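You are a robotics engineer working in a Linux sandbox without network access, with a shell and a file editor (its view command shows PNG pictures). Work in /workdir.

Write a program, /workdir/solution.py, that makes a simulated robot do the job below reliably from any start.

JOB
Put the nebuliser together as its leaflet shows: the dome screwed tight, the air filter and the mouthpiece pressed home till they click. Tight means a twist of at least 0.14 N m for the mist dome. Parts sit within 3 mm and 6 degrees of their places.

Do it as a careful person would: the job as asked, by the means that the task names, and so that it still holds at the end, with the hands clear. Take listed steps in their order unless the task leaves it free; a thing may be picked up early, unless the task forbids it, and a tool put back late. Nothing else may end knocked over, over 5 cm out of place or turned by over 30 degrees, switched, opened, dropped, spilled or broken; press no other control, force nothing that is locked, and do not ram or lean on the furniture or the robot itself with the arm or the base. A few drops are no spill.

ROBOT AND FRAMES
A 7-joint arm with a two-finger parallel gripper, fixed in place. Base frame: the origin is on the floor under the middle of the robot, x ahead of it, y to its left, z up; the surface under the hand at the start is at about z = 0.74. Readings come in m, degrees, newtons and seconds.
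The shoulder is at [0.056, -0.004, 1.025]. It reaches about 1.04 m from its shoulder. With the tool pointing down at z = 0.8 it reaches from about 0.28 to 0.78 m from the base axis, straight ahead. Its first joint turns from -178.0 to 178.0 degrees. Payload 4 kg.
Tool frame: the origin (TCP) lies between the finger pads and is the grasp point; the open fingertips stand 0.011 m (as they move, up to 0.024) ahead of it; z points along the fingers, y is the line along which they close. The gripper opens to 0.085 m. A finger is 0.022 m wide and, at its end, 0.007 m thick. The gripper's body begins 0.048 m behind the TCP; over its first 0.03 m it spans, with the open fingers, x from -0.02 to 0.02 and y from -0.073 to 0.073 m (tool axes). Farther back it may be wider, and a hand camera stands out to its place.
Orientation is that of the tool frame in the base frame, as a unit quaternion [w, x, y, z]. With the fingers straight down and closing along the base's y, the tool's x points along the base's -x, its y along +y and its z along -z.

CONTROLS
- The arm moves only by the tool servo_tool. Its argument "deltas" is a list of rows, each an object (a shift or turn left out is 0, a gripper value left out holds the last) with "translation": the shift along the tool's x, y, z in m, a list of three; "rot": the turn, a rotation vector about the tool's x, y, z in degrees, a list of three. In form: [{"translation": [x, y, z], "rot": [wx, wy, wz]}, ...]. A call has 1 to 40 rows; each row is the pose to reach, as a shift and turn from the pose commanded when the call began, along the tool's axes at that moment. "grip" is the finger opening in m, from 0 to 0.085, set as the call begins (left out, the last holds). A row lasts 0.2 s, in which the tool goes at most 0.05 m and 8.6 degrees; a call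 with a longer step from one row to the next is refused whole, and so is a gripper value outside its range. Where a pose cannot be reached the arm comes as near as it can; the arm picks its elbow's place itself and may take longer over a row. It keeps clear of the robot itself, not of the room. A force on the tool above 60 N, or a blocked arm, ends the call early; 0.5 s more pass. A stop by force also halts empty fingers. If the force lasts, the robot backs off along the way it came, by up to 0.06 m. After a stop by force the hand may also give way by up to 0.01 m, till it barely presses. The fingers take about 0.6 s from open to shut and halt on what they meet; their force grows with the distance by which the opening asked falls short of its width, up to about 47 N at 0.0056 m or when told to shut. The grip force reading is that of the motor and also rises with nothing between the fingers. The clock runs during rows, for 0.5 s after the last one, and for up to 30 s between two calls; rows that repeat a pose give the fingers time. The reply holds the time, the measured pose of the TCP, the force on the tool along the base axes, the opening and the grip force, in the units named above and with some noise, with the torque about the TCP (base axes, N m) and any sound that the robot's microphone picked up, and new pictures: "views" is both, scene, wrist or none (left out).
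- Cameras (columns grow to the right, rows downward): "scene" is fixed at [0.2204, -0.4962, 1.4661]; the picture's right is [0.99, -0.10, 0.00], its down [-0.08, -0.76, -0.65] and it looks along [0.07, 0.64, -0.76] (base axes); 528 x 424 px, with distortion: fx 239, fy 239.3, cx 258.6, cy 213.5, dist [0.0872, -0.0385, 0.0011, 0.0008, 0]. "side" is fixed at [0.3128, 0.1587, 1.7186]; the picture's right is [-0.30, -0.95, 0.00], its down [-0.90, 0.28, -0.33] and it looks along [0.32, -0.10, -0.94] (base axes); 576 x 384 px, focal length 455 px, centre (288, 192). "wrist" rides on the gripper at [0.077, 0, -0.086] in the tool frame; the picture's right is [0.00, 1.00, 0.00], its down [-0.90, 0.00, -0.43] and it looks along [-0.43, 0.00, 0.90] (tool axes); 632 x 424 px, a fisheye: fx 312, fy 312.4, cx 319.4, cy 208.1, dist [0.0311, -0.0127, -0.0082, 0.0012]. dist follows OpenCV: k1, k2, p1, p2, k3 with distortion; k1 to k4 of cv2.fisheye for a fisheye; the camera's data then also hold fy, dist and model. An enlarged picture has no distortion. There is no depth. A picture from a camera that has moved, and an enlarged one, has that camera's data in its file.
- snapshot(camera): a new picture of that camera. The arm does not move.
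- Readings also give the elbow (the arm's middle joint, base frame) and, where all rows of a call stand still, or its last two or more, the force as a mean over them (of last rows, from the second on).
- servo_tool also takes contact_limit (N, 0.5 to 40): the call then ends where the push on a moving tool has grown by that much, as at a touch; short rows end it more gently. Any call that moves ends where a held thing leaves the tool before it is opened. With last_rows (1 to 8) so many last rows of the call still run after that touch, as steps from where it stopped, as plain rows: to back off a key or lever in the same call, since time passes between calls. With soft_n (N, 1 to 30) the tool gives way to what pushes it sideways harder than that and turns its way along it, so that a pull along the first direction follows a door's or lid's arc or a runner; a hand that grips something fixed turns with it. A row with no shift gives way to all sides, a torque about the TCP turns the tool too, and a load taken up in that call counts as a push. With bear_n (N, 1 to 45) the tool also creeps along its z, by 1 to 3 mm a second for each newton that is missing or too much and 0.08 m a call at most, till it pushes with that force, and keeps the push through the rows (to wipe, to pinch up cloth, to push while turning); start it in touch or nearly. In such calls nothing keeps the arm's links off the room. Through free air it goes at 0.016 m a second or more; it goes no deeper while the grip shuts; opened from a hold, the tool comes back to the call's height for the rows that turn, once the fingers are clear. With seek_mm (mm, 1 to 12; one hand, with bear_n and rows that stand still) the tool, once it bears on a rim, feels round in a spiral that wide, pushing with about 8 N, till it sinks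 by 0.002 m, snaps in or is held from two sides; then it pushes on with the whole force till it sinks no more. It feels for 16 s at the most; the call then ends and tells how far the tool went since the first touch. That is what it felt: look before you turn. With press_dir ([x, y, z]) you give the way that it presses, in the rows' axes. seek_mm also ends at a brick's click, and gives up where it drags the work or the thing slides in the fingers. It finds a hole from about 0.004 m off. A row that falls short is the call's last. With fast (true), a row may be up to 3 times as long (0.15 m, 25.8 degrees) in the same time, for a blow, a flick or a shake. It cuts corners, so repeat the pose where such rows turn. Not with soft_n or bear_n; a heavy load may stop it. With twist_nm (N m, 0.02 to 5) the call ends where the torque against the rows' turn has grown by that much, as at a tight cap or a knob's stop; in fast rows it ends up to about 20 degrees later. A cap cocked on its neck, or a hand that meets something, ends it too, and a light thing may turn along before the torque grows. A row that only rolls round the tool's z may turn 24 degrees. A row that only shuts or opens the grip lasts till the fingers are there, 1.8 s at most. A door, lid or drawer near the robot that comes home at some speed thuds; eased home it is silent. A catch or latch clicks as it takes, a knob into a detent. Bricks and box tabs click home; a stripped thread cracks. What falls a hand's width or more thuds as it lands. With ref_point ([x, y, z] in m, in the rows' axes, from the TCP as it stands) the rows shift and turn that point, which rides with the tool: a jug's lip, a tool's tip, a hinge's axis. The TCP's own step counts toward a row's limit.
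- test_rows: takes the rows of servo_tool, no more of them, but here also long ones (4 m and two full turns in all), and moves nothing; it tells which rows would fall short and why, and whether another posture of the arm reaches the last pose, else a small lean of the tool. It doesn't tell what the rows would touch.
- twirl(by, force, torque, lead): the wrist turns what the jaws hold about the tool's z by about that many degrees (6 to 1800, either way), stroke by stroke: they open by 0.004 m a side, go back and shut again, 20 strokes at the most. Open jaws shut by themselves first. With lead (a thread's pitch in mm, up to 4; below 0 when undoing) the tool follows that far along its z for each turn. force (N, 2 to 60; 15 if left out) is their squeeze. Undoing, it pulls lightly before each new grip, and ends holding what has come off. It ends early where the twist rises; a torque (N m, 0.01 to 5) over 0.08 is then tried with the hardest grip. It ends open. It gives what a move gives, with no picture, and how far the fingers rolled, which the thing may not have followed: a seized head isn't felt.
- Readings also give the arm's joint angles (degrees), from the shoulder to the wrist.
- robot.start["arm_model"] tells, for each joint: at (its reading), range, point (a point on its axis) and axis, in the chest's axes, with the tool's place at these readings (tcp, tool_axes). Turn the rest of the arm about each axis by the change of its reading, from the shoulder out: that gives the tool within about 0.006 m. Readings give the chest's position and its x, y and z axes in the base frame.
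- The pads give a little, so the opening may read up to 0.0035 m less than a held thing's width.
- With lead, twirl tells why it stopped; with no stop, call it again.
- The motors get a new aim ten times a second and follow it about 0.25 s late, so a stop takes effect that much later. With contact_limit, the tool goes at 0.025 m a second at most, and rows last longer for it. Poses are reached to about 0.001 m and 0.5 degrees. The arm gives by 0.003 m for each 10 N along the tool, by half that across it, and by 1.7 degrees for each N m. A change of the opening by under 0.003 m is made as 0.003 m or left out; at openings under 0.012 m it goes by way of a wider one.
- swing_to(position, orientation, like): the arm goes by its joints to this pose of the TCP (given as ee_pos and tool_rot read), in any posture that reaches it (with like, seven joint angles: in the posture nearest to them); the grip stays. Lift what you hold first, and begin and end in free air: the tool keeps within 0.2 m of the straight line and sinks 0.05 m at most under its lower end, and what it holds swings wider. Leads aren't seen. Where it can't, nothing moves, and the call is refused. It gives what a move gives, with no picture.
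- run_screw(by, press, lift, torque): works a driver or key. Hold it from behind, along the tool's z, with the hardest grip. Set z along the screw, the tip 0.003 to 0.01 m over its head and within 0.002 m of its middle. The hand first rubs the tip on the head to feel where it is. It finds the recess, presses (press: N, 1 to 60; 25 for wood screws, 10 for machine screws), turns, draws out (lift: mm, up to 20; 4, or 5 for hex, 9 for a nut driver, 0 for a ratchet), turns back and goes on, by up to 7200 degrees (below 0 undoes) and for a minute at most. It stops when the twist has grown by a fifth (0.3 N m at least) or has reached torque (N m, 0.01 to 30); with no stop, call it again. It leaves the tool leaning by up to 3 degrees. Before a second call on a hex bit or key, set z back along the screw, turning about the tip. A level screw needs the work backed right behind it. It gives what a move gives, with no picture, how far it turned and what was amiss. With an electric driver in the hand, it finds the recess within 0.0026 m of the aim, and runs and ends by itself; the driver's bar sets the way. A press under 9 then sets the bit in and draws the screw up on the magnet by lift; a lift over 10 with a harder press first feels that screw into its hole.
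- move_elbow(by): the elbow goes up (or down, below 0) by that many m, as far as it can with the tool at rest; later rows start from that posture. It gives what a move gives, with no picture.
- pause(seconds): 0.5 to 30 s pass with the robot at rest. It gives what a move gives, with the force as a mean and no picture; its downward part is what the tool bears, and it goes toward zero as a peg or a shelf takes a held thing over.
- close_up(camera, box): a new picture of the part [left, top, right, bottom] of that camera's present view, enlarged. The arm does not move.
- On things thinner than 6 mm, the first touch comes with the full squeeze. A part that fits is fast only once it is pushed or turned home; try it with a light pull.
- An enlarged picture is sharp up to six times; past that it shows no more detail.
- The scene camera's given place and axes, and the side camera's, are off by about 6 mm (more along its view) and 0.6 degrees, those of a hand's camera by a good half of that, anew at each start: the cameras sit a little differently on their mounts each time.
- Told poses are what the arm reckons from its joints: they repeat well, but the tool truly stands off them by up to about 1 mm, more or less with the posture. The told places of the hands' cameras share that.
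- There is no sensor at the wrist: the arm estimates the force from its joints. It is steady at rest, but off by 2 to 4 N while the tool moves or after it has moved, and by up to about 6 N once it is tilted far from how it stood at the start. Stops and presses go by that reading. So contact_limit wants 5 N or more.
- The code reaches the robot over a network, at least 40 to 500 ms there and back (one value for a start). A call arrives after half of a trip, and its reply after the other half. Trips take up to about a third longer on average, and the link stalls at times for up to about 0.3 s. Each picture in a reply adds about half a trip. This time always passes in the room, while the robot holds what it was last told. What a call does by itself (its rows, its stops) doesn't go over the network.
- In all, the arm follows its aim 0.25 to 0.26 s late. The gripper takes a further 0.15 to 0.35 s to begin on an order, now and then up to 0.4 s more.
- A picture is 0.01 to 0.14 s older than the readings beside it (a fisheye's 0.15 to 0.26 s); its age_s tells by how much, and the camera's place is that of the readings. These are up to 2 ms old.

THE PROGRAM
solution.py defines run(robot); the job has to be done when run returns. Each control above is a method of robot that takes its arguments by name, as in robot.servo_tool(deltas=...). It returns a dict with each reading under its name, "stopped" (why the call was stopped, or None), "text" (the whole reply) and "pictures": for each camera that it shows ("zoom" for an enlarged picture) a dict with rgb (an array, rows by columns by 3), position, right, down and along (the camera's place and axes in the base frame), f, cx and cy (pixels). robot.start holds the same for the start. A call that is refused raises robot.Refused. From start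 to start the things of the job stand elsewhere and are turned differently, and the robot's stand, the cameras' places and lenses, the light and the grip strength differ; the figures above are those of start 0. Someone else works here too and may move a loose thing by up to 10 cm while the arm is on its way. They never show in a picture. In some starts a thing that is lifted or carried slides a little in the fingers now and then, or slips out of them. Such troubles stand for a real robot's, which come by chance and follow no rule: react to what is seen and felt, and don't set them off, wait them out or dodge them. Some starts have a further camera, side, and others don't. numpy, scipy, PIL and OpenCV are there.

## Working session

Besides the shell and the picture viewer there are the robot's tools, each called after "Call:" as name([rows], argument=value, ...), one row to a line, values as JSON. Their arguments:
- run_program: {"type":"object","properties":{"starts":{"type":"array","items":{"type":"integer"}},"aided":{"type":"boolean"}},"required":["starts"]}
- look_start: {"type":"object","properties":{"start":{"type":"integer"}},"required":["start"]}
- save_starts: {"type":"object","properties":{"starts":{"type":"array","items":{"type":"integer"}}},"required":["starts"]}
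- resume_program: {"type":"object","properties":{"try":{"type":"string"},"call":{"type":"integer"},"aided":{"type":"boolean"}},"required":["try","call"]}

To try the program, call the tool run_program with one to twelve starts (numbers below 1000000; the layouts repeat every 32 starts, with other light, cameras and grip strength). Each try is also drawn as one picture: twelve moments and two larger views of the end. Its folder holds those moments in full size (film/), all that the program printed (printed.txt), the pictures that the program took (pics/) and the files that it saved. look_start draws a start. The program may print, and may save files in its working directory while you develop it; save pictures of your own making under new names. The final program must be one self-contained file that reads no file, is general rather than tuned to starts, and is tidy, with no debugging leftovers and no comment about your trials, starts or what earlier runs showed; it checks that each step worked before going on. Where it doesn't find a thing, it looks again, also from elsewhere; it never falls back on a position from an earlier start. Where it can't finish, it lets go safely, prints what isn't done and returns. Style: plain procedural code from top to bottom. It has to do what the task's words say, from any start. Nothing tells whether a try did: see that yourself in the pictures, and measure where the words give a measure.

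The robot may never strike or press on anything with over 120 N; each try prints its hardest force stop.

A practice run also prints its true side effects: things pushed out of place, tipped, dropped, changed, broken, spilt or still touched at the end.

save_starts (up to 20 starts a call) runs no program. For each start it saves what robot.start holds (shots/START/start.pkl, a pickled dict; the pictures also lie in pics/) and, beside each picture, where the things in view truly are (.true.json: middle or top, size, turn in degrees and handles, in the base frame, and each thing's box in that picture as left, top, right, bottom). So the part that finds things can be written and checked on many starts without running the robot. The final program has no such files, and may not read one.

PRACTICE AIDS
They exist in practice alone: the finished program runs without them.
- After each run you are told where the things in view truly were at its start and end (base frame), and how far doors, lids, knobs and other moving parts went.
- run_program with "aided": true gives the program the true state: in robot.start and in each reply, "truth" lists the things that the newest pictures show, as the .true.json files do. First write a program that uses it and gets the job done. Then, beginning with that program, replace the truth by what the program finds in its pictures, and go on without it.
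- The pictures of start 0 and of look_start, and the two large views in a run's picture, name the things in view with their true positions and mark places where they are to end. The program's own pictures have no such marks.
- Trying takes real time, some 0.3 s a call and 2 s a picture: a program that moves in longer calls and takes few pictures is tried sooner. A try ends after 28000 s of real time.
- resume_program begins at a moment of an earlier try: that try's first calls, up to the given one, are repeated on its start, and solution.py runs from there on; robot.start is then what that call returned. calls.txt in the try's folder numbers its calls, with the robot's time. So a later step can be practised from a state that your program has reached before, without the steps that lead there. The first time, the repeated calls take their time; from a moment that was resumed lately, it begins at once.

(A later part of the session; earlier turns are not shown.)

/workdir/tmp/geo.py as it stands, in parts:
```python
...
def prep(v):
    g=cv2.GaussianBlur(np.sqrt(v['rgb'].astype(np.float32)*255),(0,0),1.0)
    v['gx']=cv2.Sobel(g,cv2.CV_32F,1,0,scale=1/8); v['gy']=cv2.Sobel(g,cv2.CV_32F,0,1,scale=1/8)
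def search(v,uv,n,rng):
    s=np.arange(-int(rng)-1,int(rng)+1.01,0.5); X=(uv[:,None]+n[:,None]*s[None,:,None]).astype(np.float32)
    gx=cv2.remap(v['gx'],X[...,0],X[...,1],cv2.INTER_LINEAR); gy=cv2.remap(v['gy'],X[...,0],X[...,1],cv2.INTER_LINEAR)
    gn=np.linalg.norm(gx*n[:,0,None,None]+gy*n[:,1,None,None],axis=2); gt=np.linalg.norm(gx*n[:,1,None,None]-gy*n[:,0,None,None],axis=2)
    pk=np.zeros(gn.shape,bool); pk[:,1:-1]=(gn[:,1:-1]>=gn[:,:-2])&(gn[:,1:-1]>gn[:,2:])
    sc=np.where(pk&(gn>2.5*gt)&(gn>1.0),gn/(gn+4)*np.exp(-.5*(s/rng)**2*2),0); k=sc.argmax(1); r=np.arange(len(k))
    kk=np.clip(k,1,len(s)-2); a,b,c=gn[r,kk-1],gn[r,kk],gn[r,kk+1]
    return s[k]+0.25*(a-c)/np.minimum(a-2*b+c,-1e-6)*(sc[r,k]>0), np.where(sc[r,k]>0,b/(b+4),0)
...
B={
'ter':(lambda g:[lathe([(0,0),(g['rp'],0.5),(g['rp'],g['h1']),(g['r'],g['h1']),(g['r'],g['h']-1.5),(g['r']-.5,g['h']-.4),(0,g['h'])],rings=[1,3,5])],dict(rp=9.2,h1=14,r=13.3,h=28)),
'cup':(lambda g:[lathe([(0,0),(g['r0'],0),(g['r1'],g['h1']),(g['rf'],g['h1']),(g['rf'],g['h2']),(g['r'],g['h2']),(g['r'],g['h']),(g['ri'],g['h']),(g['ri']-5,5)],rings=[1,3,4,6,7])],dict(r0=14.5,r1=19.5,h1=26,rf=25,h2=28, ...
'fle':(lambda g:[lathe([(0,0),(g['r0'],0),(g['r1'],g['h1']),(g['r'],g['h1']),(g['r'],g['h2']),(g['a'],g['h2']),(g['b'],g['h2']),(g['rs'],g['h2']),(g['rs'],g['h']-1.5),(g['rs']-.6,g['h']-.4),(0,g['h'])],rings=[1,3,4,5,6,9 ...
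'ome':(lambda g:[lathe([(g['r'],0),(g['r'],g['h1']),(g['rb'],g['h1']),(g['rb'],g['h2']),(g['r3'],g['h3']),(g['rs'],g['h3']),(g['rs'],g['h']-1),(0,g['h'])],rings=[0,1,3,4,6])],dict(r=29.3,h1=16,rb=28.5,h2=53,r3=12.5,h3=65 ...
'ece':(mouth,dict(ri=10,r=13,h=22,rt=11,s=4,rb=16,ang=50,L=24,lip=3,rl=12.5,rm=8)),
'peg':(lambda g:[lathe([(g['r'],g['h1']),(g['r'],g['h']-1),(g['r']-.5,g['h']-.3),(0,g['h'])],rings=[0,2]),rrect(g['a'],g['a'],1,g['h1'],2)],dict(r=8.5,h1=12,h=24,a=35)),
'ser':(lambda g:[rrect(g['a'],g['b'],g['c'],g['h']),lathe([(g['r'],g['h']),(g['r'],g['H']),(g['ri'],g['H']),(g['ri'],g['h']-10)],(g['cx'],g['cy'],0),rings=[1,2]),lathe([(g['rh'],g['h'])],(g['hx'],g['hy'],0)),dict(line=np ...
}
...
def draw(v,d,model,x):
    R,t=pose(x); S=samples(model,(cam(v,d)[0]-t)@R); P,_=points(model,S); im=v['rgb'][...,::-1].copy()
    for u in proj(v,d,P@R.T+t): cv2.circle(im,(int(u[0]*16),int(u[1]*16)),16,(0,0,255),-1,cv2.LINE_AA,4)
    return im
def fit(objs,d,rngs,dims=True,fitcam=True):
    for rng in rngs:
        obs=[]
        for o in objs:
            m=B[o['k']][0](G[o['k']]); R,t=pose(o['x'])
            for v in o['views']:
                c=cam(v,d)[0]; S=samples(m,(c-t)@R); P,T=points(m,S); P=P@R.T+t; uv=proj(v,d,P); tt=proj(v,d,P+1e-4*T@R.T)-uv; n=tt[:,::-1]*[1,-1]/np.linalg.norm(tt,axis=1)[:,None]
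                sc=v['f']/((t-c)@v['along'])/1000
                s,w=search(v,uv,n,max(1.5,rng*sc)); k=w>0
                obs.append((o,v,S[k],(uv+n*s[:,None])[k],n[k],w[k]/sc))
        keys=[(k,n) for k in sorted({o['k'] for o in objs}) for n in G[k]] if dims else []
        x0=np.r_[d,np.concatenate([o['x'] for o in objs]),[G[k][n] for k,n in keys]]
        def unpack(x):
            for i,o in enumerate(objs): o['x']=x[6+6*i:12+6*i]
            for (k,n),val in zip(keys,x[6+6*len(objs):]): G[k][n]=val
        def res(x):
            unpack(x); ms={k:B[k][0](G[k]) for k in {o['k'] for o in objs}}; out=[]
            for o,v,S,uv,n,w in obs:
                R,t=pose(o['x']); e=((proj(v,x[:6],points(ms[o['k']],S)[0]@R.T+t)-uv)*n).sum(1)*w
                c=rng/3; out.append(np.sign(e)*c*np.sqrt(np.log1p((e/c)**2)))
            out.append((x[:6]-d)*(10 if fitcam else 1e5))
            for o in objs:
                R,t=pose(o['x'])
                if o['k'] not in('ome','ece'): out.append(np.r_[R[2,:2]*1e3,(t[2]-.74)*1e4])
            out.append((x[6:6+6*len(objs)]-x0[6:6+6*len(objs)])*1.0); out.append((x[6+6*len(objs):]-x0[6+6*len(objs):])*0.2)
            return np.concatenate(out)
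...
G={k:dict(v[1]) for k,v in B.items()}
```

Call:
run_program(starts=[0,4,7,13], aided=true)

```text
start 0: the program ran to its end; ended at 84 s after 43 calls; force stops 0; side effects: none; picture: runs/007_start0/film.png
truly, at the start (base frame, m): nebuliser middle [0.716, -0.053, 0.781], turned 94.0 degrees; medicine cup middle [0.678, 0.336, 0.76], turned 165.0 degrees; mist baffle middle [0.766, 0.23, 0.754], turned -80.0 degrees; air filter middle [0.6, 0.28, 0.754], turned -18.0 degrees; mist dome middle [0.542, 0.062, 0.769], turned 134.0 degrees; mouthpiece middle [0.623, -0.236, 0.752], turned 157.0 degrees; drying peg middle [0.565, -0.18, 0.752], turned -90.0 degrees
truly, at the end (base frame, m): nebuliser middle [0.716, -0.053, 0.781], turned 94.0 degrees; medicine cup middle [0.678, 0.336, 0.76], turned 165.0 degrees; mist baffle middle [0.766, 0.23, 0.754], turned -80.0 degrees; air filter middle [0.6, 0.28, 0.754], turned -18.0 degrees; mist dome middle [0.542, 0.062, 0.769], turned 134.0 degrees; mouthpiece middle [0.623, -0.236, 0.752], turned 157.0 degrees; nebuliser leaflet middle [0.936, -0.032, 0.873], turned -94.0 degrees; drying peg middle [0.565, -0.18, 0.752], turned -90.0 degrees
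 t 5.0 p [0.5201, 0.1202, 0.9004] F [1.6, 0.6, -0.5] M [-0.05, 0.49, 0.08] w 0.0 ff 37.3 stop None q [-17.8, 43.1, -55.5, 92.0, 38.1, 65.6, 132.9] {'mean force': [1.66, 0.7, -0.4], "joints allow a turn about the tool's z of": [360.0, -60.0]}
 t 6.5 p [0.5201, 0.1202, 0.9004] F [1.6, 0.6, -0.4] M [-0.05, 0.48, 0.08] w 0.0399 ff 0.0 stop None q [-17.8, 43.1, -55.5, 92.0, 38.1, 65.6, 132.9] {'mean force': [1.65, 0.66, -0.38], "joints allow a turn about the tool's z of": [360.0, -60.0]}
 t 8.0 p [0.5201, 0.1201, 0.9004] F [1.7, 0.7, -0.5] M [-0.07, 0.51, 0.08] w 0.0851 ff 0.1 stop None q [-17.8, 43.1, -55.5, 92.0, 38.1, 65.6, 132.9] {'mean force': [1.66, 0.62, -0.39], "joints allow a turn about the tool's z of": [360.0, -60.0]}

start 4: the program ran to its end; ended at 88 s after 43 calls; force stops 0; side effects: none; picture: runs/007_start4/film.png
truly, at the start (base frame, m): nebuliser middle [0.586, -0.004, 0.781], turned 92.0 degrees; medicine cup middle [0.711, 0.134, 0.76], turned 126.0 degrees; mist baffle middle [0.593, 0.312, 0.754], turned -66.0 degrees; air filter middle [0.74, 0.014, 0.754], turned 105.0 degrees; mist dome middle [0.718, -0.216, 0.769], turned -12.0 degrees; mouthpiece middle [0.498, 0.103, 0.752], turned -112.0 degrees
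truly, at the end (base frame, m): nebuliser middle [0.586, -0.004, 0.781], turned 92.0 degrees; medicine cup middle [0.711, 0.134, 0.76], turned 126.0 degrees; mist baffle middle [0.593, 0.312, 0.754], turned -66.0 degrees; air filter middle [0.74, 0.014, 0.754], turned 105.0 degrees; mist dome middle [0.718, -0.216, 0.769], turned -12.0 degrees; mouthpiece middle [0.498, 0.103, 0.752], turned -112.0 degrees; drying peg middle [0.515, -0.18, 0.752], turned -90.0 degrees; nebuliser leaflet middle [0.895, 0.023, 0.873], turned -92.0 degrees
 t 7.4 p [0.52, 0.1197, 0.8999] F [-1.3, 1.3, 1.7] M [-0.34, -0.05, 0.09] w 0.0 ff 31.5 stop None q [-15.5, 40.9, -50.6, 92.2, 34.6, 63.7, 135.7] {'mean force': [-1.11, 1.44, 1.86], "joints allow a turn about the tool's z of": [360.0, -60.0]}
 t 9.2 p [0.52, 0.1197, 0.8999] F [-1.3, 1.4, 1.9] M [-0.35, -0.07, 0.08] w 0.04 ff 0.0 stop None q [-15.5, 40.9, -50.6, 92.2, 34.6, 63.7, 135.7] {'mean force': [-1.12, 1.44, 1.89], "joints allow a turn about the tool's z of": [360.0, -60.0]}
 t 10.9 p [0.52, 0.1197, 0.8999] F [-0.9, 1.3, 1.9] M [-0.33, -0.01, 0.09] w 0.0852 ff 0.0 stop None q [-15.5, 40.9, -50.6, 92.2, 34.6, 63.7, 135.7] {'mean force': [-1.13, 1.43, 1.9], "joints allow a turn about the tool's z of": [360.0, -60.0]}

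start 7: the program ran to its end; ended at 77 s after 43 calls; force stops 0; side effects: none; picture: runs/007_start7/film.png
truly, at the start (base frame, m): nebuliser middle [0.565, -0.095, 0.781], turned 85.0 degrees; medicine cup middle [0.524, 0.313, 0.76], turned 166.0 degrees; mist baffle middle [0.677, 0.107, 0.754], turned 15.0 degrees; air filter middle [0.458, -0.197, 0.754], turned -72.0 degrees; mist dome middle [0.717, -0.021, 0.769], turned -30.0 degrees; mouthpiece middle [0.546, -0.394, 0.752], turned -101.0 degrees; drying peg middle [0.515, -0.28, 0.752], turned -90.0 degrees
truly, at the end (base frame, m): nebuliser middle [0.565, -0.095, 0.781], turned 85.0 degrees; medicine cup middle [0.524, 0.313, 0.76], turned 166.0 degrees; mist baffle middle [0.677, 0.107, 0.754], turned 15.0 degrees; air filter middle [0.458, -0.197, 0.754], turned -72.0 degrees; mist dome middle [0.717, -0.021, 0.769], turned -30.0 degrees; mouthpiece middle [0.546, -0.394, 0.752], turned -101.0 degrees; drying peg middle [0.515, -0.28, 0.752], turned -90.0 degrees; nebuliser leaflet middle [0.916, -0.09, 0.873], turned -90.0 degrees
 t 8.4 p [0.52, 0.1199, 0.9002] F [1.2, -2.8, -2.7] M [0.22, 0.17, 0.0] w 0.0 ff 43.6 stop None q [57.5, 65.7, 96.9, 95.1, -65.1, 94.4, -139.8] {'mean force': [1.25, -2.94, -2.84], "joints allow a turn about the tool's z of": [40.0, -360.0]}
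 t 10.3 p [0.5199, 0.1199, 0.9002] F [1.1, -3.0, -2.9] M [0.25, 0.17, -0.02] w 0.04 ff 0.1 stop None q [57.5, 65.7, 96.9, 95.1, -65.1, 94.4, -139.8] {'mean force': [1.28, -2.92, -2.82], "joints allow a turn about the tool's z of": [40.0, -360.0]}
 t 12.2 p [0.5199, 0.1199, 0.9002] F [1.3, -2.9, -2.8] M [0.22, 0.19, -0.01] w 0.0851 ff 0.0 stop None q [57.5, 65.7, 96.9, 95.1, -65.1, 94.4, -139.8] {'mean force': [1.22, -2.88, -2.81], "joints allow a turn about the tool's z of": [40.0, -360.0]}

start 13: the program ran to its end; ended at 82 s after 43 calls; force stops 0; side effects: none; picture: runs/007_start13/film.png
truly, at the start (base frame, m): nebuliser middle [0.552, -0.029, 0.781], turned -87.0 degrees; medicine cup middle [0.483, 0.347, 0.76], turned -127.0 degrees; mist baffle middle [0.526, 0.166, 0.754], turned 79.0 degrees; air filter middle [0.588, 0.224, 0.754], turned 52.0 degrees; mist dome middle [0.65, -0.251, 0.769], turned -165.0 degrees; mouthpiece middle [0.661, 0.068, 0.752], turned 175.0 degrees; yellow lead middle [0.542, 0.517, 0.743]; blue lead middle [0.647, 0.424, 0.743]
truly, at the end (base frame, m): nebuliser middle [0.552, -0.029, 0.781], turned -87.0 degrees; medicine cup middle [0.483, 0.347, 0.76], turned -127.0 degrees; mist baffle middle [0.526, 0.166, 0.754], turned 79.0 degrees; air filter middle [0.588, 0.224, 0.754], turned 52.0 degrees; mist dome middle [0.65, -0.251, 0.769], turned -165.0 degrees; mouthpiece middle [0.661, 0.068, 0.752], turned 175.0 degrees; drying peg middle [0.515, -0.18, 0.752], turned -90.0 degrees; nebuliser leaflet middle [0.86, 0.112, 0.873], turned -94.0 degrees
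 t 5.5 p [0.5199, 0.1202, 0.8997] F [0.7, -0.2, -0.8] M [-0.08, -0.04, 0.09] w 0.0 ff 44.9 stop None q [-15.7, 41.1, -50.8, 92.0, 34.4, 63.8, 135.9] {'mean force': [0.5, -0.18, -0.71], "joints allow a turn about the tool's z of": [360.0, -60.0]}
 t 7.0 p [0.5199, 0.1202, 0.8997] F [0.6, -0.1, -0.7] M [-0.1, -0.06, 0.08] w 0.04 ff 0.1 stop None q [-15.7, 41.1, -50.8, 92.0, 34.4, 63.8, 135.9] {'mean force': [0.56, -0.19, -0.71], "joints allow a turn about the tool's z of": [360.0, -60.0]}
 t 8.6 p [0.5199, 0.1202, 0.8997] F [0.6, -0.2, -0.5] M [-0.09, -0.05, 0.05] w 0.0852 ff 0.0 stop None q [-15.7, 41.1, -50.8, 92.0, 34.4, 63.8, 135.9] {'mean force': [0.58, -0.2, -0.69], "joints allow a turn about the tool's z of": [360.0, -60.0]}
```

```bash
cd /workdir; python3 - <<'E'
import pickle,cv2,numpy as np
ims=[]
for s,ns in ((0,['full','L','R','both','shut','half']),(13,['full','both','ser0'])):
    for n in ns:
        v=pickle.load(open(f'runs/007_start{s}/{n}.pkl','rb')); print(s,n,v['rgb'].shape,v['f'],v['cx'],v['cy'],v['age_s'])
        M=np.zeros((632,632,3),np.uint8); i=v['rgb'][...,::-1]; M[:i.shape[0],:i.shape[1]]=i
        if n in 'L R shut half both'.split(): M=(255*(M/255)**0.6).astype(np.uint8)
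        ims.append(M)
cv2.imwrite('tmp/m.png',np.vstack([np.hstack(ims[i*3:i*3+3]) for i in range(3)]))
for s in range(0,32,4):
    d=pickle.load(open(f'shots/{s}/start.pkl','rb')); p=d['pictures']['wrist']
    from scipy.spatial.transform import Rotation as Rot
    w,x,y,z=d['tool_rot']; R=Rot.from_quat([x,y,z,w]).as_matrix()
    print(s,p['f'],p['fy'],p['cx'],p['cy'],p['dist'],p['rgb'].shape,((p['position']-d['ee_pos'])@R).round(4),(p['along']@R).round(4),d['pictures']['scene']['position'],d['pictures']['side']['position'])
E
```

```text
0 full (632, 632, 3) 147.3 315.8 315.8 0.197
0 L (632, 632, 3) 879.2 747.5 -33.9 0.19
0 R (632, 632, 3) 877.0 -119.5 -33.9 0.207
0 both (632, 632, 3) 372.2 314.4 176.0 0.19
0 shut (632, 632, 3) 1309.8 312.9 35.5 0.189
0 half (632, 632, 3) 859.9 313.7 84.6 0.19
13 full (632, 632, 3) 147.3 315.8 315.8 0.187
13 both (632, 632, 3) 372.2 314.4 176.0 0.205
13 ser0 (632, 632, 3) 513.1 314.3 458.9 0.206
0 312.0 312.4 319.4 208.1 [ 0.0311 -0.0127 -0.0082  0.0012] (424, 632, 3) [ 0.0771  0.     -0.0859] [-4.293e-01 -6.000e-04  9.032e-01] [ 0.2204 -0.4962  1.4661] [0.3128 0.1587 1.7186]
4 312.0 312.4 319.4 208.1 [ 0.0311 -0.0127 -0.0082  0.0012] (424, 632, 3) [ 0.0775  0.0004 -0.0858] [-4.303e-01  6.000e-04  9.026e-01] [ 0.0544 -0.4967  1.4686] [ 0.3798 -0.0109  1.7589]
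8 312.0 312.4 319.4 208.1 [ 0.0311 -0.0127 -0.0082  0.0012] (424, 632, 3) [ 0.0767  0.0005 -0.0858] [-0.4284 -0.0014  0.9036] [ 0.0534 -0.6483  1.4662] [ 0.3733 -0.2644  1.7074]
12 312.0 312.4 319.4 208.1 [ 0.0311 -0.0127 -0.0082  0.0012] (424, 632, 3) [ 0.0759 -0.0003 -0.0843] [-4.311e-01 -5.000e-04  9.024e-01] [0.4024 0.6454 1.3078] [ 0.3644 -0.1073  1.7823]
16 312.0 312.4 319.4 208.1 [ 0.0311 -0.0127 -0.0082  0.0012] (424, 632, 3) [ 0.0763 -0.0003 -0.0852] [-4.295e-01  2.000e-04  9.031e-01] [ 0.2216 -0.4975  1.4656] [ 0.1375 -0.0675  2.0356]
20 312.0 312.4 319.4 208.1 [ 0.0311 -0.0127 -0.0082  0.0012] (424, 632, 3) [ 0.0762  0.0004 -0.084 ] [-0.4304 -0.0025  0.9026] [0.0534 0.4978 1.3063] [0.4806 0.0312 1.7128]
24 312.0 312.4 319.4 208.1 [ 0.0311 -0.0127 -0.0082  0.0012] (424, 632, 3) [ 0.0762  0.0002 -0.0855] [-4.301e-01 -1.000e-04  9.028e-01] [0.222  0.6451 1.308 ] [0.3648 0.2865 1.7297]
28 312.0 312.4 319.4 208.1 [ 0.0311 -0.0127 -0.0082  0.0012] (424, 632, 3) [ 0.0765 -0.0001 -0.0857] [-4.306e-01 -2.000e-04  9.025e-01] [0.4002 0.4966 1.4658] [0.4107 0.1526 1.7473]
```

View /workdir/tmp/m.png

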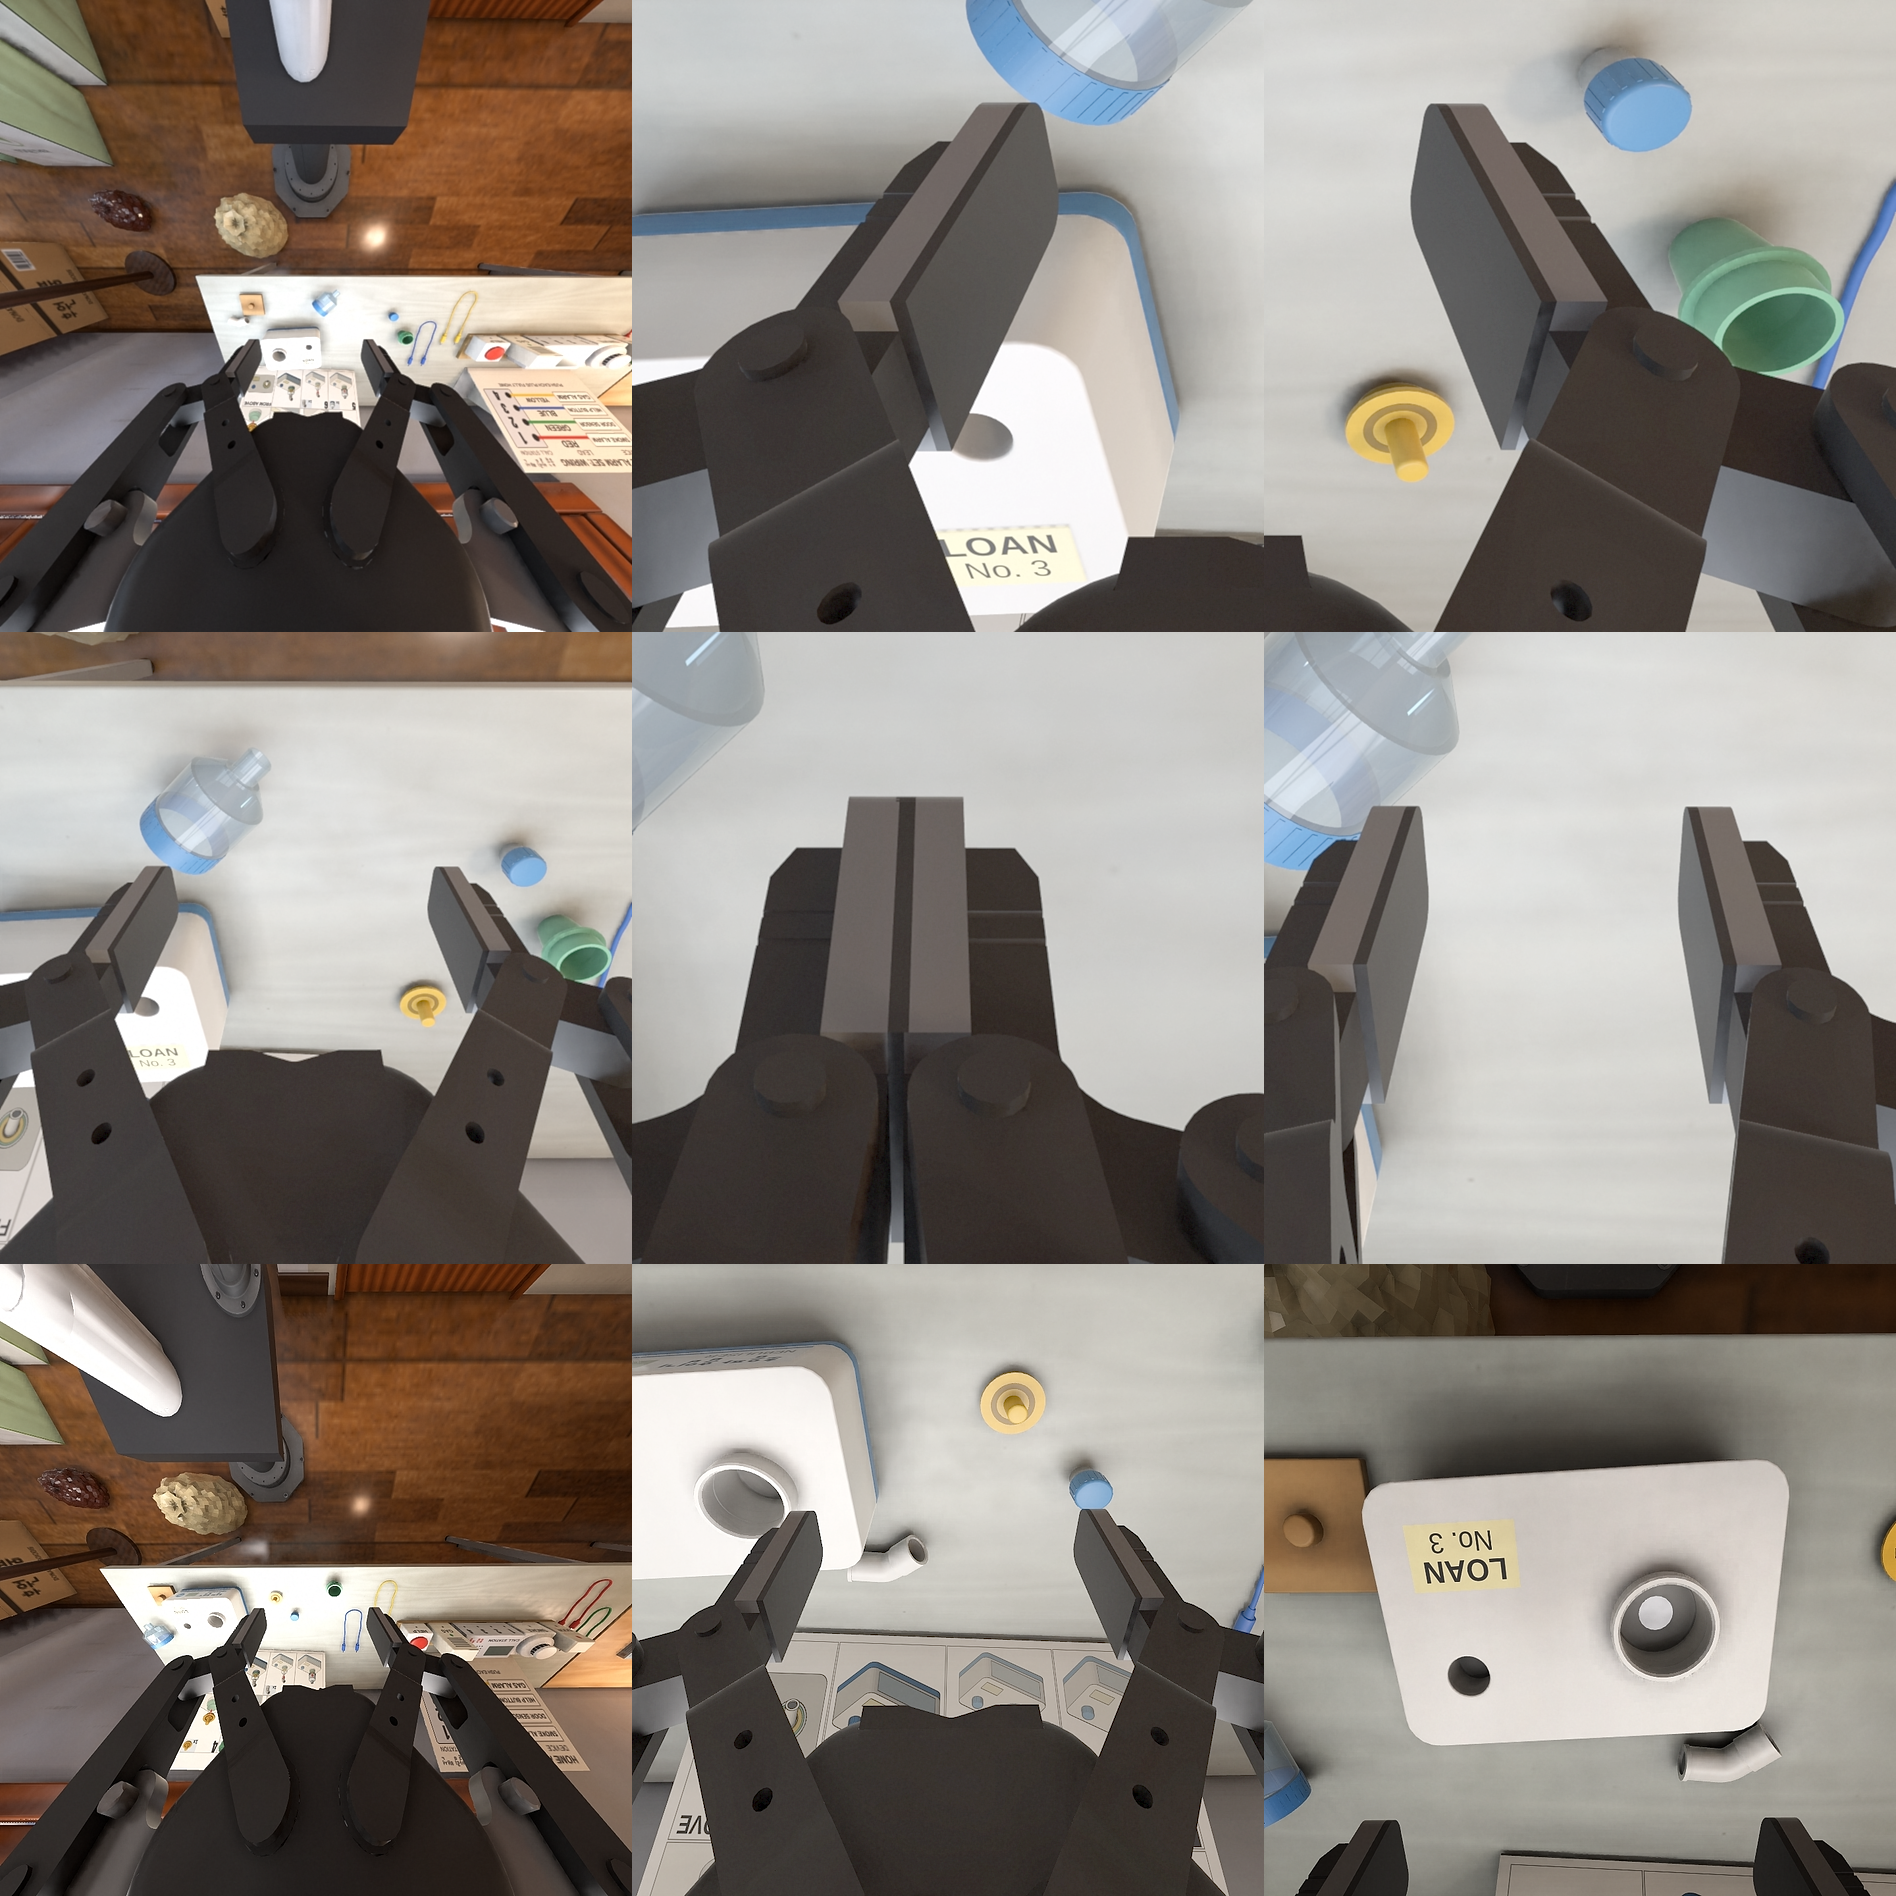

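```bash
cd /workdir/tmp; python3 - <<'E'
import re
s=open('geo.py').read()
s=s.replace("s,w=search(v,uv,n,max(1.5,rng*sc)); k=w>0","""sh=shift(v,uv,n,coarse*sc) if coarse else 0; uv=uv+sh
                s,w=search(v,uv,n,max(1.5,rng*sc)); k=w>0""")
s=s.replace("def fit(objs,d,rngs,dims=True,fitcam=True):","""def shift(v,uv,n,rng):
    st=max(1,rng/20); g=np.arange(-rng,rng+.1,st); D=np.stack(np.meshgrid(g,g),-1).reshape(-1,1,2); X=(uv+D).astype(np.float32)
    gx=cv2.remap(v['gx'],X[...,0],X[...,1],cv2.INTER_LINEAR); gy=cv2.remap(v['gy'],X[...,0],X[...,1],cv2.INTER_LINEAR)
    gn=np.linalg.norm(gx*n[:,0,None]+gy*n[:,1,None],axis=2); gt=np.linalg.norm(gx*n[:,1,None]-gy*n[:,0,None],axis=2)
    sc=np.maximum(gn-2*gt,0); sc=cv2.GaussianBlur((sc/(sc+3)).mean(1).reshape(len(g),-1),(0,0),1)
    return D[sc.argmax()]
def fit(objs,d,rngs,dims=True,fitcam=True,coarse=0):""")
s=s.replace("c=rng/3;","c=max(rng/3,coarse);")
s=s.replace("a=95,b=65,c=18,h=70,H=82,r=24,ri=20.5,cx=-45,cy=0,rh=10,hx=55,hy=27,x0=25,x1=75,y0=-47,y1=-17","a=94.5,b=64.5,c=16,h=70,H=82,r=26,ri=22.5,cx=-40,cy=0,rh=10.5,hx=58,hy=26,x0=27,x1=77,y0=-47,y1=-17")
open('geo.py','w').write(s)
E
cat > geo2.py <<'E'
from geo import *
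def up(x,y,yaw=0): return np.r_[x,y,.74,0,0,np.radians(yaw)]
D={}
for s,x in ((0,up(.716,-.053,94)),(4,up(.586,-.004,92)),(7,up(.565,-.095,85)),(13,up(.552,-.029,-87))):
    vs=[pickle.load(open(f,'rb')) for f in sorted(glob.glob(f'../runs/007_start{s}/ser*.pkl'))]
    for v in vs: prep(v)
    print(np.array([(v['position']-v['tp'])@v['tR']*1000 for v in vs]).round(1).T)
    o=dict(k='ser',x=x,views=vs)
    d=fit([o],np.zeros(6),[2],dims=False,coarse=8)
    d=fit([o],d,[2,1.5,1,1,.7,.7])
    print(s,{n:round(float(x),2) for n,x in G['ser'].items()},o['x'].round(4)); D[s]=d
pickle.dump(D,open('cams.pkl','wb'))
ims=[draw(v,d,B['ser'][0](G['ser']),o['x']) for v in o['views'][4:7]]
cv2.imwrite('m.png',np.hstack(ims))
E
python3 geo2.py | grep -v '^[12] \|^1.5'
```

```text
[[ 77.6  77.   77.3  76.4  78.1  76.6  77.2  77.3]
 [ -0.    0.8  -0.4   0.    0.3   0.7  -0.2  -0.2]
 [-85.7 -84.7 -85.4 -85.5 -85.8 -85.6 -85.8 -85.2]]
0.7 0.222 [ 0.69 -1.3  -2.85] [-0.371  0.947 -0.47 ]
0.7 0.217 [ 0.52 -1.45 -2.7 ] [-0.383  0.996 -0.522]
0 {'a': 94.92, 'b': 65.08, 'c': 16.15, 'h': 67.3, 'H': 76.56, 'r': 25.21, 'ri': 22.64, 'cx': -40.72, 'cy': 1.45, 'rh': 10.62, 'hx': 58.02, 'hy': 26.17, 'x0': 27.02, 'x1': 77.31, 'y0': -47.52, 'y1': -17.23} [ 7.1580e-01 -5.3600e-02  7.4000e-01 -6.0000e-04  1.0000e-04  1.6439e+00]
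[[ 77.5  76.4  76.9  76.3  77.5  77.1  77.7  77.5]
 [  0.3   0.2  -0.6  -0.2   0.1   0.7  -1.1  -0.1]
 [-86.  -86.1 -85.8 -86.2 -85.9 -85.7 -85.7 -85.4]]
0.7 0.193 [ 1.06 -1.16  0.79] [0.165 0.183 0.051]
0.7 0.192 [ 1.07 -1.17  0.84] [0.167 0.182 0.046]
4 {'a': 95.42, 'b': 65.27, 'c': 16.26, 'h': 68.71, 'H': 77.91, 'r': 24.7, 'ri': 22.89, 'cx': -40.31, 'cy': 1.5, 'rh': 10.57, 'hx': 58.49, 'hy': 26.2, 'x0': 27.26, 'x1': 77.65, 'y0': -47.38, 'y1': -17.08} [ 0.5852 -0.0034  0.74   -0.      0.      1.6013]
[[ 76.8  76.2  77.2  76.6  77.3  76.5  77.3  76.7]
 [  0.4  -0.4   0.2  -0.6   0.5   0.5   0.3  -0.2]
 [-85.9 -85.3 -85.2 -86.1 -86.  -85.7 -85.9 -85.8]]
0.7 0.182 [ 1.07 -4.46 -3.93] [-0.083  0.243 -0.134]
0.7 0.182 [ 1.06 -4.47 -3.95] [-0.086  0.248 -0.141]
7 {'a': 95.05, 'b': 64.94, 'c': 16.21, 'h': 68.7, 'H': 77.02, 'r': 25.01, 'ri': 22.96, 'cx': -41.53, 'cy': 2.86, 'rh': 10.42, 'hx': 58.22, 'hy': 26.13, 'x0': 27.17, 'x1': 77.31, 'y0': -47.27, 'y1': -17.16} [ 5.6420e-01 -9.4400e-02  7.4000e-01  2.0000e-04 -3.0000e-04  1.4841e+00]
[[ 77.1  76.1  77.4  76.6  77.4  77.   77.6  77.5]
 [  0.3   0.5  -0.9  -0.3   0.4   0.7  -0.5   0.2]
 [-85.4 -85.7 -85.5 -85.7 -86.  -85.5 -85.8 -85.8]]
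0.7 0.205 [-0.17 -2.88 -1.73] [-0.139  0.135  0.215]
0.7 0.205 [-0.22 -2.9  -1.7 ] [-0.141  0.145  0.221]
13 {'a': 94.07, 'b': 64.37, 'c': 15.93, 'h': 69.8, 'H': 79.57, 'r': 24.17, 'ri': 22.9, 'cx': -41.18, 'cy': 4.04, 'rh': 10.63, 'hx': 57.56, 'hy': 25.86, 'x0': 26.8, 'x1': 76.65, 'y0': -46.87, 'y1': -16.94} [ 5.5180e-01 -2.8600e-02  7.4000e-01  4.0000e-04  2.0000e-04 -1.5193e+00]
```

View /workdir/tmp/m.png

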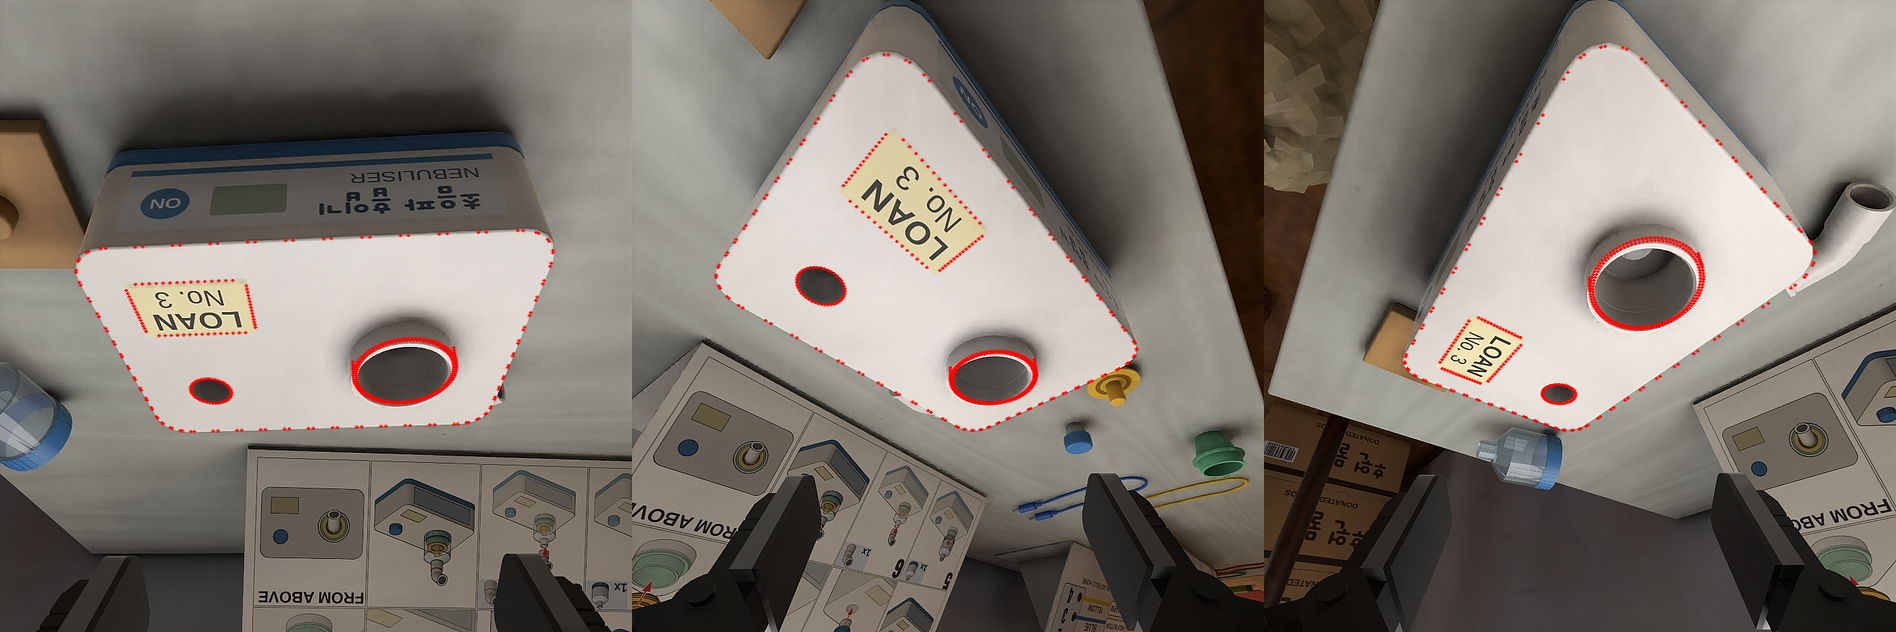

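```bash
cd /workdir/tmp; cat > geo2.py <<'E'
from geo import *
def up(x,y,yaw=0): return np.r_[x,y,.74,0,0,np.radians(yaw)]
D={}
f0=B['ser'][0]
B['ser']=(lambda g:[p for i,p in enumerate(f0(g)) if i!=1],None)
G0=dict(a=95,b=65,c=16,h=70,H=82,r=26,ri=22.5,cx=-40,cy=4,rh=10.5,hx=58,hy=26,x0=27,x1=77,y0=-47,y1=-17)
for mode in (0,1):
  for s,x in ((0,up(.716,-.053,94)),(4,up(.586,-.004,92)),(7,up(.565,-.095,85)),(13,up(.552,-.029,-87))):
    vs=[pickle.load(open(f,'rb')) for f in sorted(glob.glob(f'../runs/007_start{s}/ser*.pkl'))]
    G['ser']=dict(G0)
    for v in vs:
        prep(v)
        if mode: v['position']=v['tp']+np.c_[v['right'],v['down'],v['along']]@np.array([[0,1,0],[-.9026,0,-.4305],[-.4305,0,.9026]])@[.077,0,-.0857]
    o=dict(k='ser',x=x,views=vs)
    d=fit([o],np.zeros(6),[2],dims=False,coarse=8)
    d=fit([o],d,[2,1.5,1.5,1,1,1,1,.8])
    print(mode,s,{n:round(float(x),2) for n,x in G['ser'].items()},o['x'].round(4)); D[s]=d
    # per view offsets
    for v in vs:
        o2=dict(k='ser',x=o['x'].copy(),views=[v]); sys.stdout=None; fit([o2],d,[1.5,1,.7],dims=False,fitcam=False); sys.stdout=sys.__stdout__
        print('   dx',((o2['x']-o['x'])[:2]*1000).round(2),np.degrees(o2['x']-o['x'])[5].round(2),end=';')
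    print()
E
python3 geo2.py | grep -v '^[12] 0\.\|^1.5\|^2 '; grep -h "ee_pos\|^[0-9]" ../runs/007_start0/calls.txt | head -20
```

```text
0.8 0.223 [ 1.1  -0.44 -3.26] [-0.242  0.797 -0.219]
0 0 {'a': 95.04, 'b': 65.11, 'c': 16.15, 'h': 67.84, 'H': 82.0, 'r': 26.0, 'ri': 22.5, 'cx': -40.0, 'cy': 4.0, 'rh': 10.63, 'hx': 58.05, 'hy': 26.17, 'x0': 27.06, 'x1': 77.43, 'y0': -47.58, 'y1': -17.28} [ 7.1580e-01 -5.3600e-02  7.4000e-01 -7.0000e-04 -1.0000e-04  1.6374e+00]
   dx [ 0.02 -0.17] -0.08;   dx [-0.33 -0.08] 0.05;   dx [0.21 0.47] 0.02;   dx [-0.2   0.19] -0.05;   dx [-0.22 -0.02] 0.09;   dx [1.05 1.11] 0.04;   dx [0.29 0.14] 0.15;   dx [ 0.02 -0.05] 0.11;
0.8 0.154 [ 1.03 -1.17  0.82] [0.16  0.187 0.062]
0 4 {'a': 95.4, 'b': 65.26, 'c': 16.26, 'h': 68.78, 'H': 82.0, 'r': 26.0, 'ri': 22.5, 'cx': -40.0, 'cy': 4.0, 'rh': 10.57, 'hx': 58.46, 'hy': 26.2, 'x0': 27.24, 'x1': 77.62, 'y0': -47.37, 'y1': -17.07} [ 5.8520e-01 -3.4000e-03  7.4000e-01 -1.0000e-04  1.0000e-04  1.6011e+00]
   dx [0.09 0.07] -0.05;   dx [ 0.06 -0.08] -0.0;   dx [-0.12 -0.05] -0.01;   dx [ 0.08 -0.05] 0.05;   dx [0.32 0.17] 0.05;   dx [-0.12  0.27] -0.14;   dx [-0.43 -0.01] -0.2;   dx [ 0.06 -0.02] -0.02;
0.8 0.146 [ 0.87 -4.43 -4.17] [-0.082  0.3   -0.177]
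0 7 {'a': 95.14, 'b': 65.01, 'c': 16.21, 'h': 68.67, 'H': 82.0, 'r': 26.0, 'ri': 22.5, 'cx': -40.0, 'cy': 4.0, 'rh': 10.44, 'hx': 58.28, 'hy': 26.15, 'x0': 27.19, 'x1': 77.39, 'y0': -47.32, 'y1': -17.19} [ 5.6420e-01 -9.4400e-02  7.4000e-01  1.0000e-04 -3.0000e-04  1.4851e+00]
   dx [ 0.22 -0.  ] -0.12;   dx [ 0.06 -0.09] 0.02;   dx [0.   0.13] 0.01;   dx [-0.08  0.01] 0.07;   dx [-0.11  0.17] 0.0;   dx [-0.18  0.5 ] -0.01;   dx [-0.1  -0.13] -0.16;   dx [-0.04 -0.17] 0.03;
0.8 0.168 [-0.44 -2.92 -1.61] [-0.14   0.186  0.247]
0 13 {'a': 94.05, 'b': 64.36, 'c': 15.95, 'h': 69.77, 'H': 82.0, 'r': 26.0, 'ri': 22.5, 'cx': -40.0, 'cy': 4.0, 'rh': 10.63, 'hx': 57.55, 'hy': 25.86, 'x0': 26.8, 'x1': 76.63, 'y0': -46.84, 'y1': -16.91} [ 5.5180e-01 -2.8600e-02  7.4000e-01  5.0000e-04  4.0000e-04 -1.5195e+00]
   dx [0.08 0.09] 0.04;   dx [ 0.07 -0.08] -0.04;   dx [-0.27  0.03] 0.06;   dx [ 0.   -0.09] 0.01;   dx [-0.11  0.11] 0.18;   dx [-0.06 -0.05] -0.13;   dx [-0.86 -0.33] 0.01;   dx [ 0.   -0.01] 0.06;
0.8 0.161 [ 1.76  0.59 -1.93] [-0.009  0.641 -0.17 ]
1 0 {'a': 94.29, 'b': 64.48, 'c': 15.95, 'h': 69.03, 'H': 82.0, 'r': 26.0, 'ri': 22.5, 'cx': -40.0, 'cy': 4.0, 'rh': 10.53, 'hx': 57.67, 'hy': 25.87, 'x0': 26.82, 'x1': 76.79, 'y0': -47.08, 'y1': -17.12} [ 7.1630e-01 -5.3500e-02  7.4000e-01 -6.0000e-04  2.0000e-04  1.6351e+00]
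   dx [ 0.1  -0.03] -0.05;   dx [-0.11 -0.08] 0.0;   dx [0.05 0.17] 0.06;   dx [-0.08  0.04] -0.01;   dx [-0.03 -0.29] 0.07;   dx [0.75 0.17] 0.11;   dx [0.13 0.13] 0.14;   dx [-0.01  0.08] 0.11;
0.8 0.148 [-0.43 -1.22  1.77] [0.106 0.494 0.051]
1 4 {'a': 94.78, 'b': 64.74, 'c': 16.08, 'h': 69.42, 'H': 82.0, 'r': 26.0, 'ri': 22.5, 'cx': -40.0, 'cy': 4.0, 'rh': 10.54, 'hx': 58.0, 'hy': 25.97, 'x0': 26.97, 'x1': 77.07, 'y0': -47.12, 'y1': -17.0} [ 5.8580e-01 -3.7000e-03  7.4000e-01 -4.0000e-04  1.0000e-04  1.6032e+00]
   dx [0.23 0.  ] -0.04;   dx [-0.06 -0.09] 0.01;   dx [-0.19  0.07] 0.04;   dx [-0.   -0.05] 0.06;   dx [0.2  0.18] 0.11;   dx [-0.02 -0.05] -0.04;   dx [-0.09  0.09] -0.06;   dx [ 0.07 -0.01] 0.02;
0.8 0.158 [ 0.29 -3.88 -4.93] [-0.099  0.476 -0.393]
1 7 {'a': 95.1, 'b': 65.05, 'c': 16.01, 'h': 69.5, 'H': 82.0, 'r': 26.0, 'ri': 22.5, 'cx': -40.0, 'cy': 4.0, 'rh': 10.45, 'hx': 58.24, 'hy': 26.21, 'x0': 27.08, 'x1': 77.33, 'y0': -47.35, 'y1': -17.17} [ 5.6410e-01 -9.4900e-02  7.4000e-01 -3.0000e-04  1.0000e-04  1.4904e+00]
   dx [ 0.27 -0.05] -0.14;   dx [-0.05 -0.2 ] -0.03;   dx [-0.12  0.08] -0.02;   dx [ 0.02 -0.05] 0.01;   dx [0.  0.1] 0.04;   dx [ 0.11 -0.02] -0.02;   dx [-0.32 -0.12] -0.21;   dx [-0.    0.29] -0.0;
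0.8 0.189 [-0.4  -2.42 -2.45] [-0.089  0.102  0.405]
1 13 {'a': 94.29, 'b': 64.57, 'c': 15.83, 'h': 70.03, 'H': 82.0, 'r': 26.0, 'ri': 22.5, 'cx': -40.0, 'cy': 4.0, 'rh': 10.66, 'hx': 57.71, 'hy': 25.95, 'x0': 26.93, 'x1': 76.93, 'y0': -46.89, 'y1': -16.86} [ 5.5220e-01 -2.9100e-02  7.4000e-01  7.0000e-04  4.0000e-04 -1.5226e+00]
   dx [-0.19  0.01] 0.03;   dx [ 0.2  -0.61] -0.07;   dx [ 0.24 -0.1 ] 0.02;   dx [-0.1   0.06] -0.01;   dx [-0.06 -0.03] 0.12;   dx [ 0.07 -0.18] -0.13;   dx [-0.69 -0.09] 0.0;   dx [-0.01  0.19] 0.04;
1 0.1 s close_up
2 2.6 s swing_to
3 2.7 s close_up
4 3.0 s close_up
5 3.2 s close_up
6 5.0 s servo_tool
7 5.1 s close_up
8 6.5 s servo_tool
9 6.6 s close_up
10 8.0 s servo_tool
11 8.2 s close_up
12 9.7 s servo_tool
13 13.4 s swing_to
14 14.3 s servo_tool
15 14.5 s close_up
16 16.0 s servo_tool
17 29.8 s swing_to
18 30.7 s servo_tool
19 30.8 s close_up
20 31.8 s servo_tool
```

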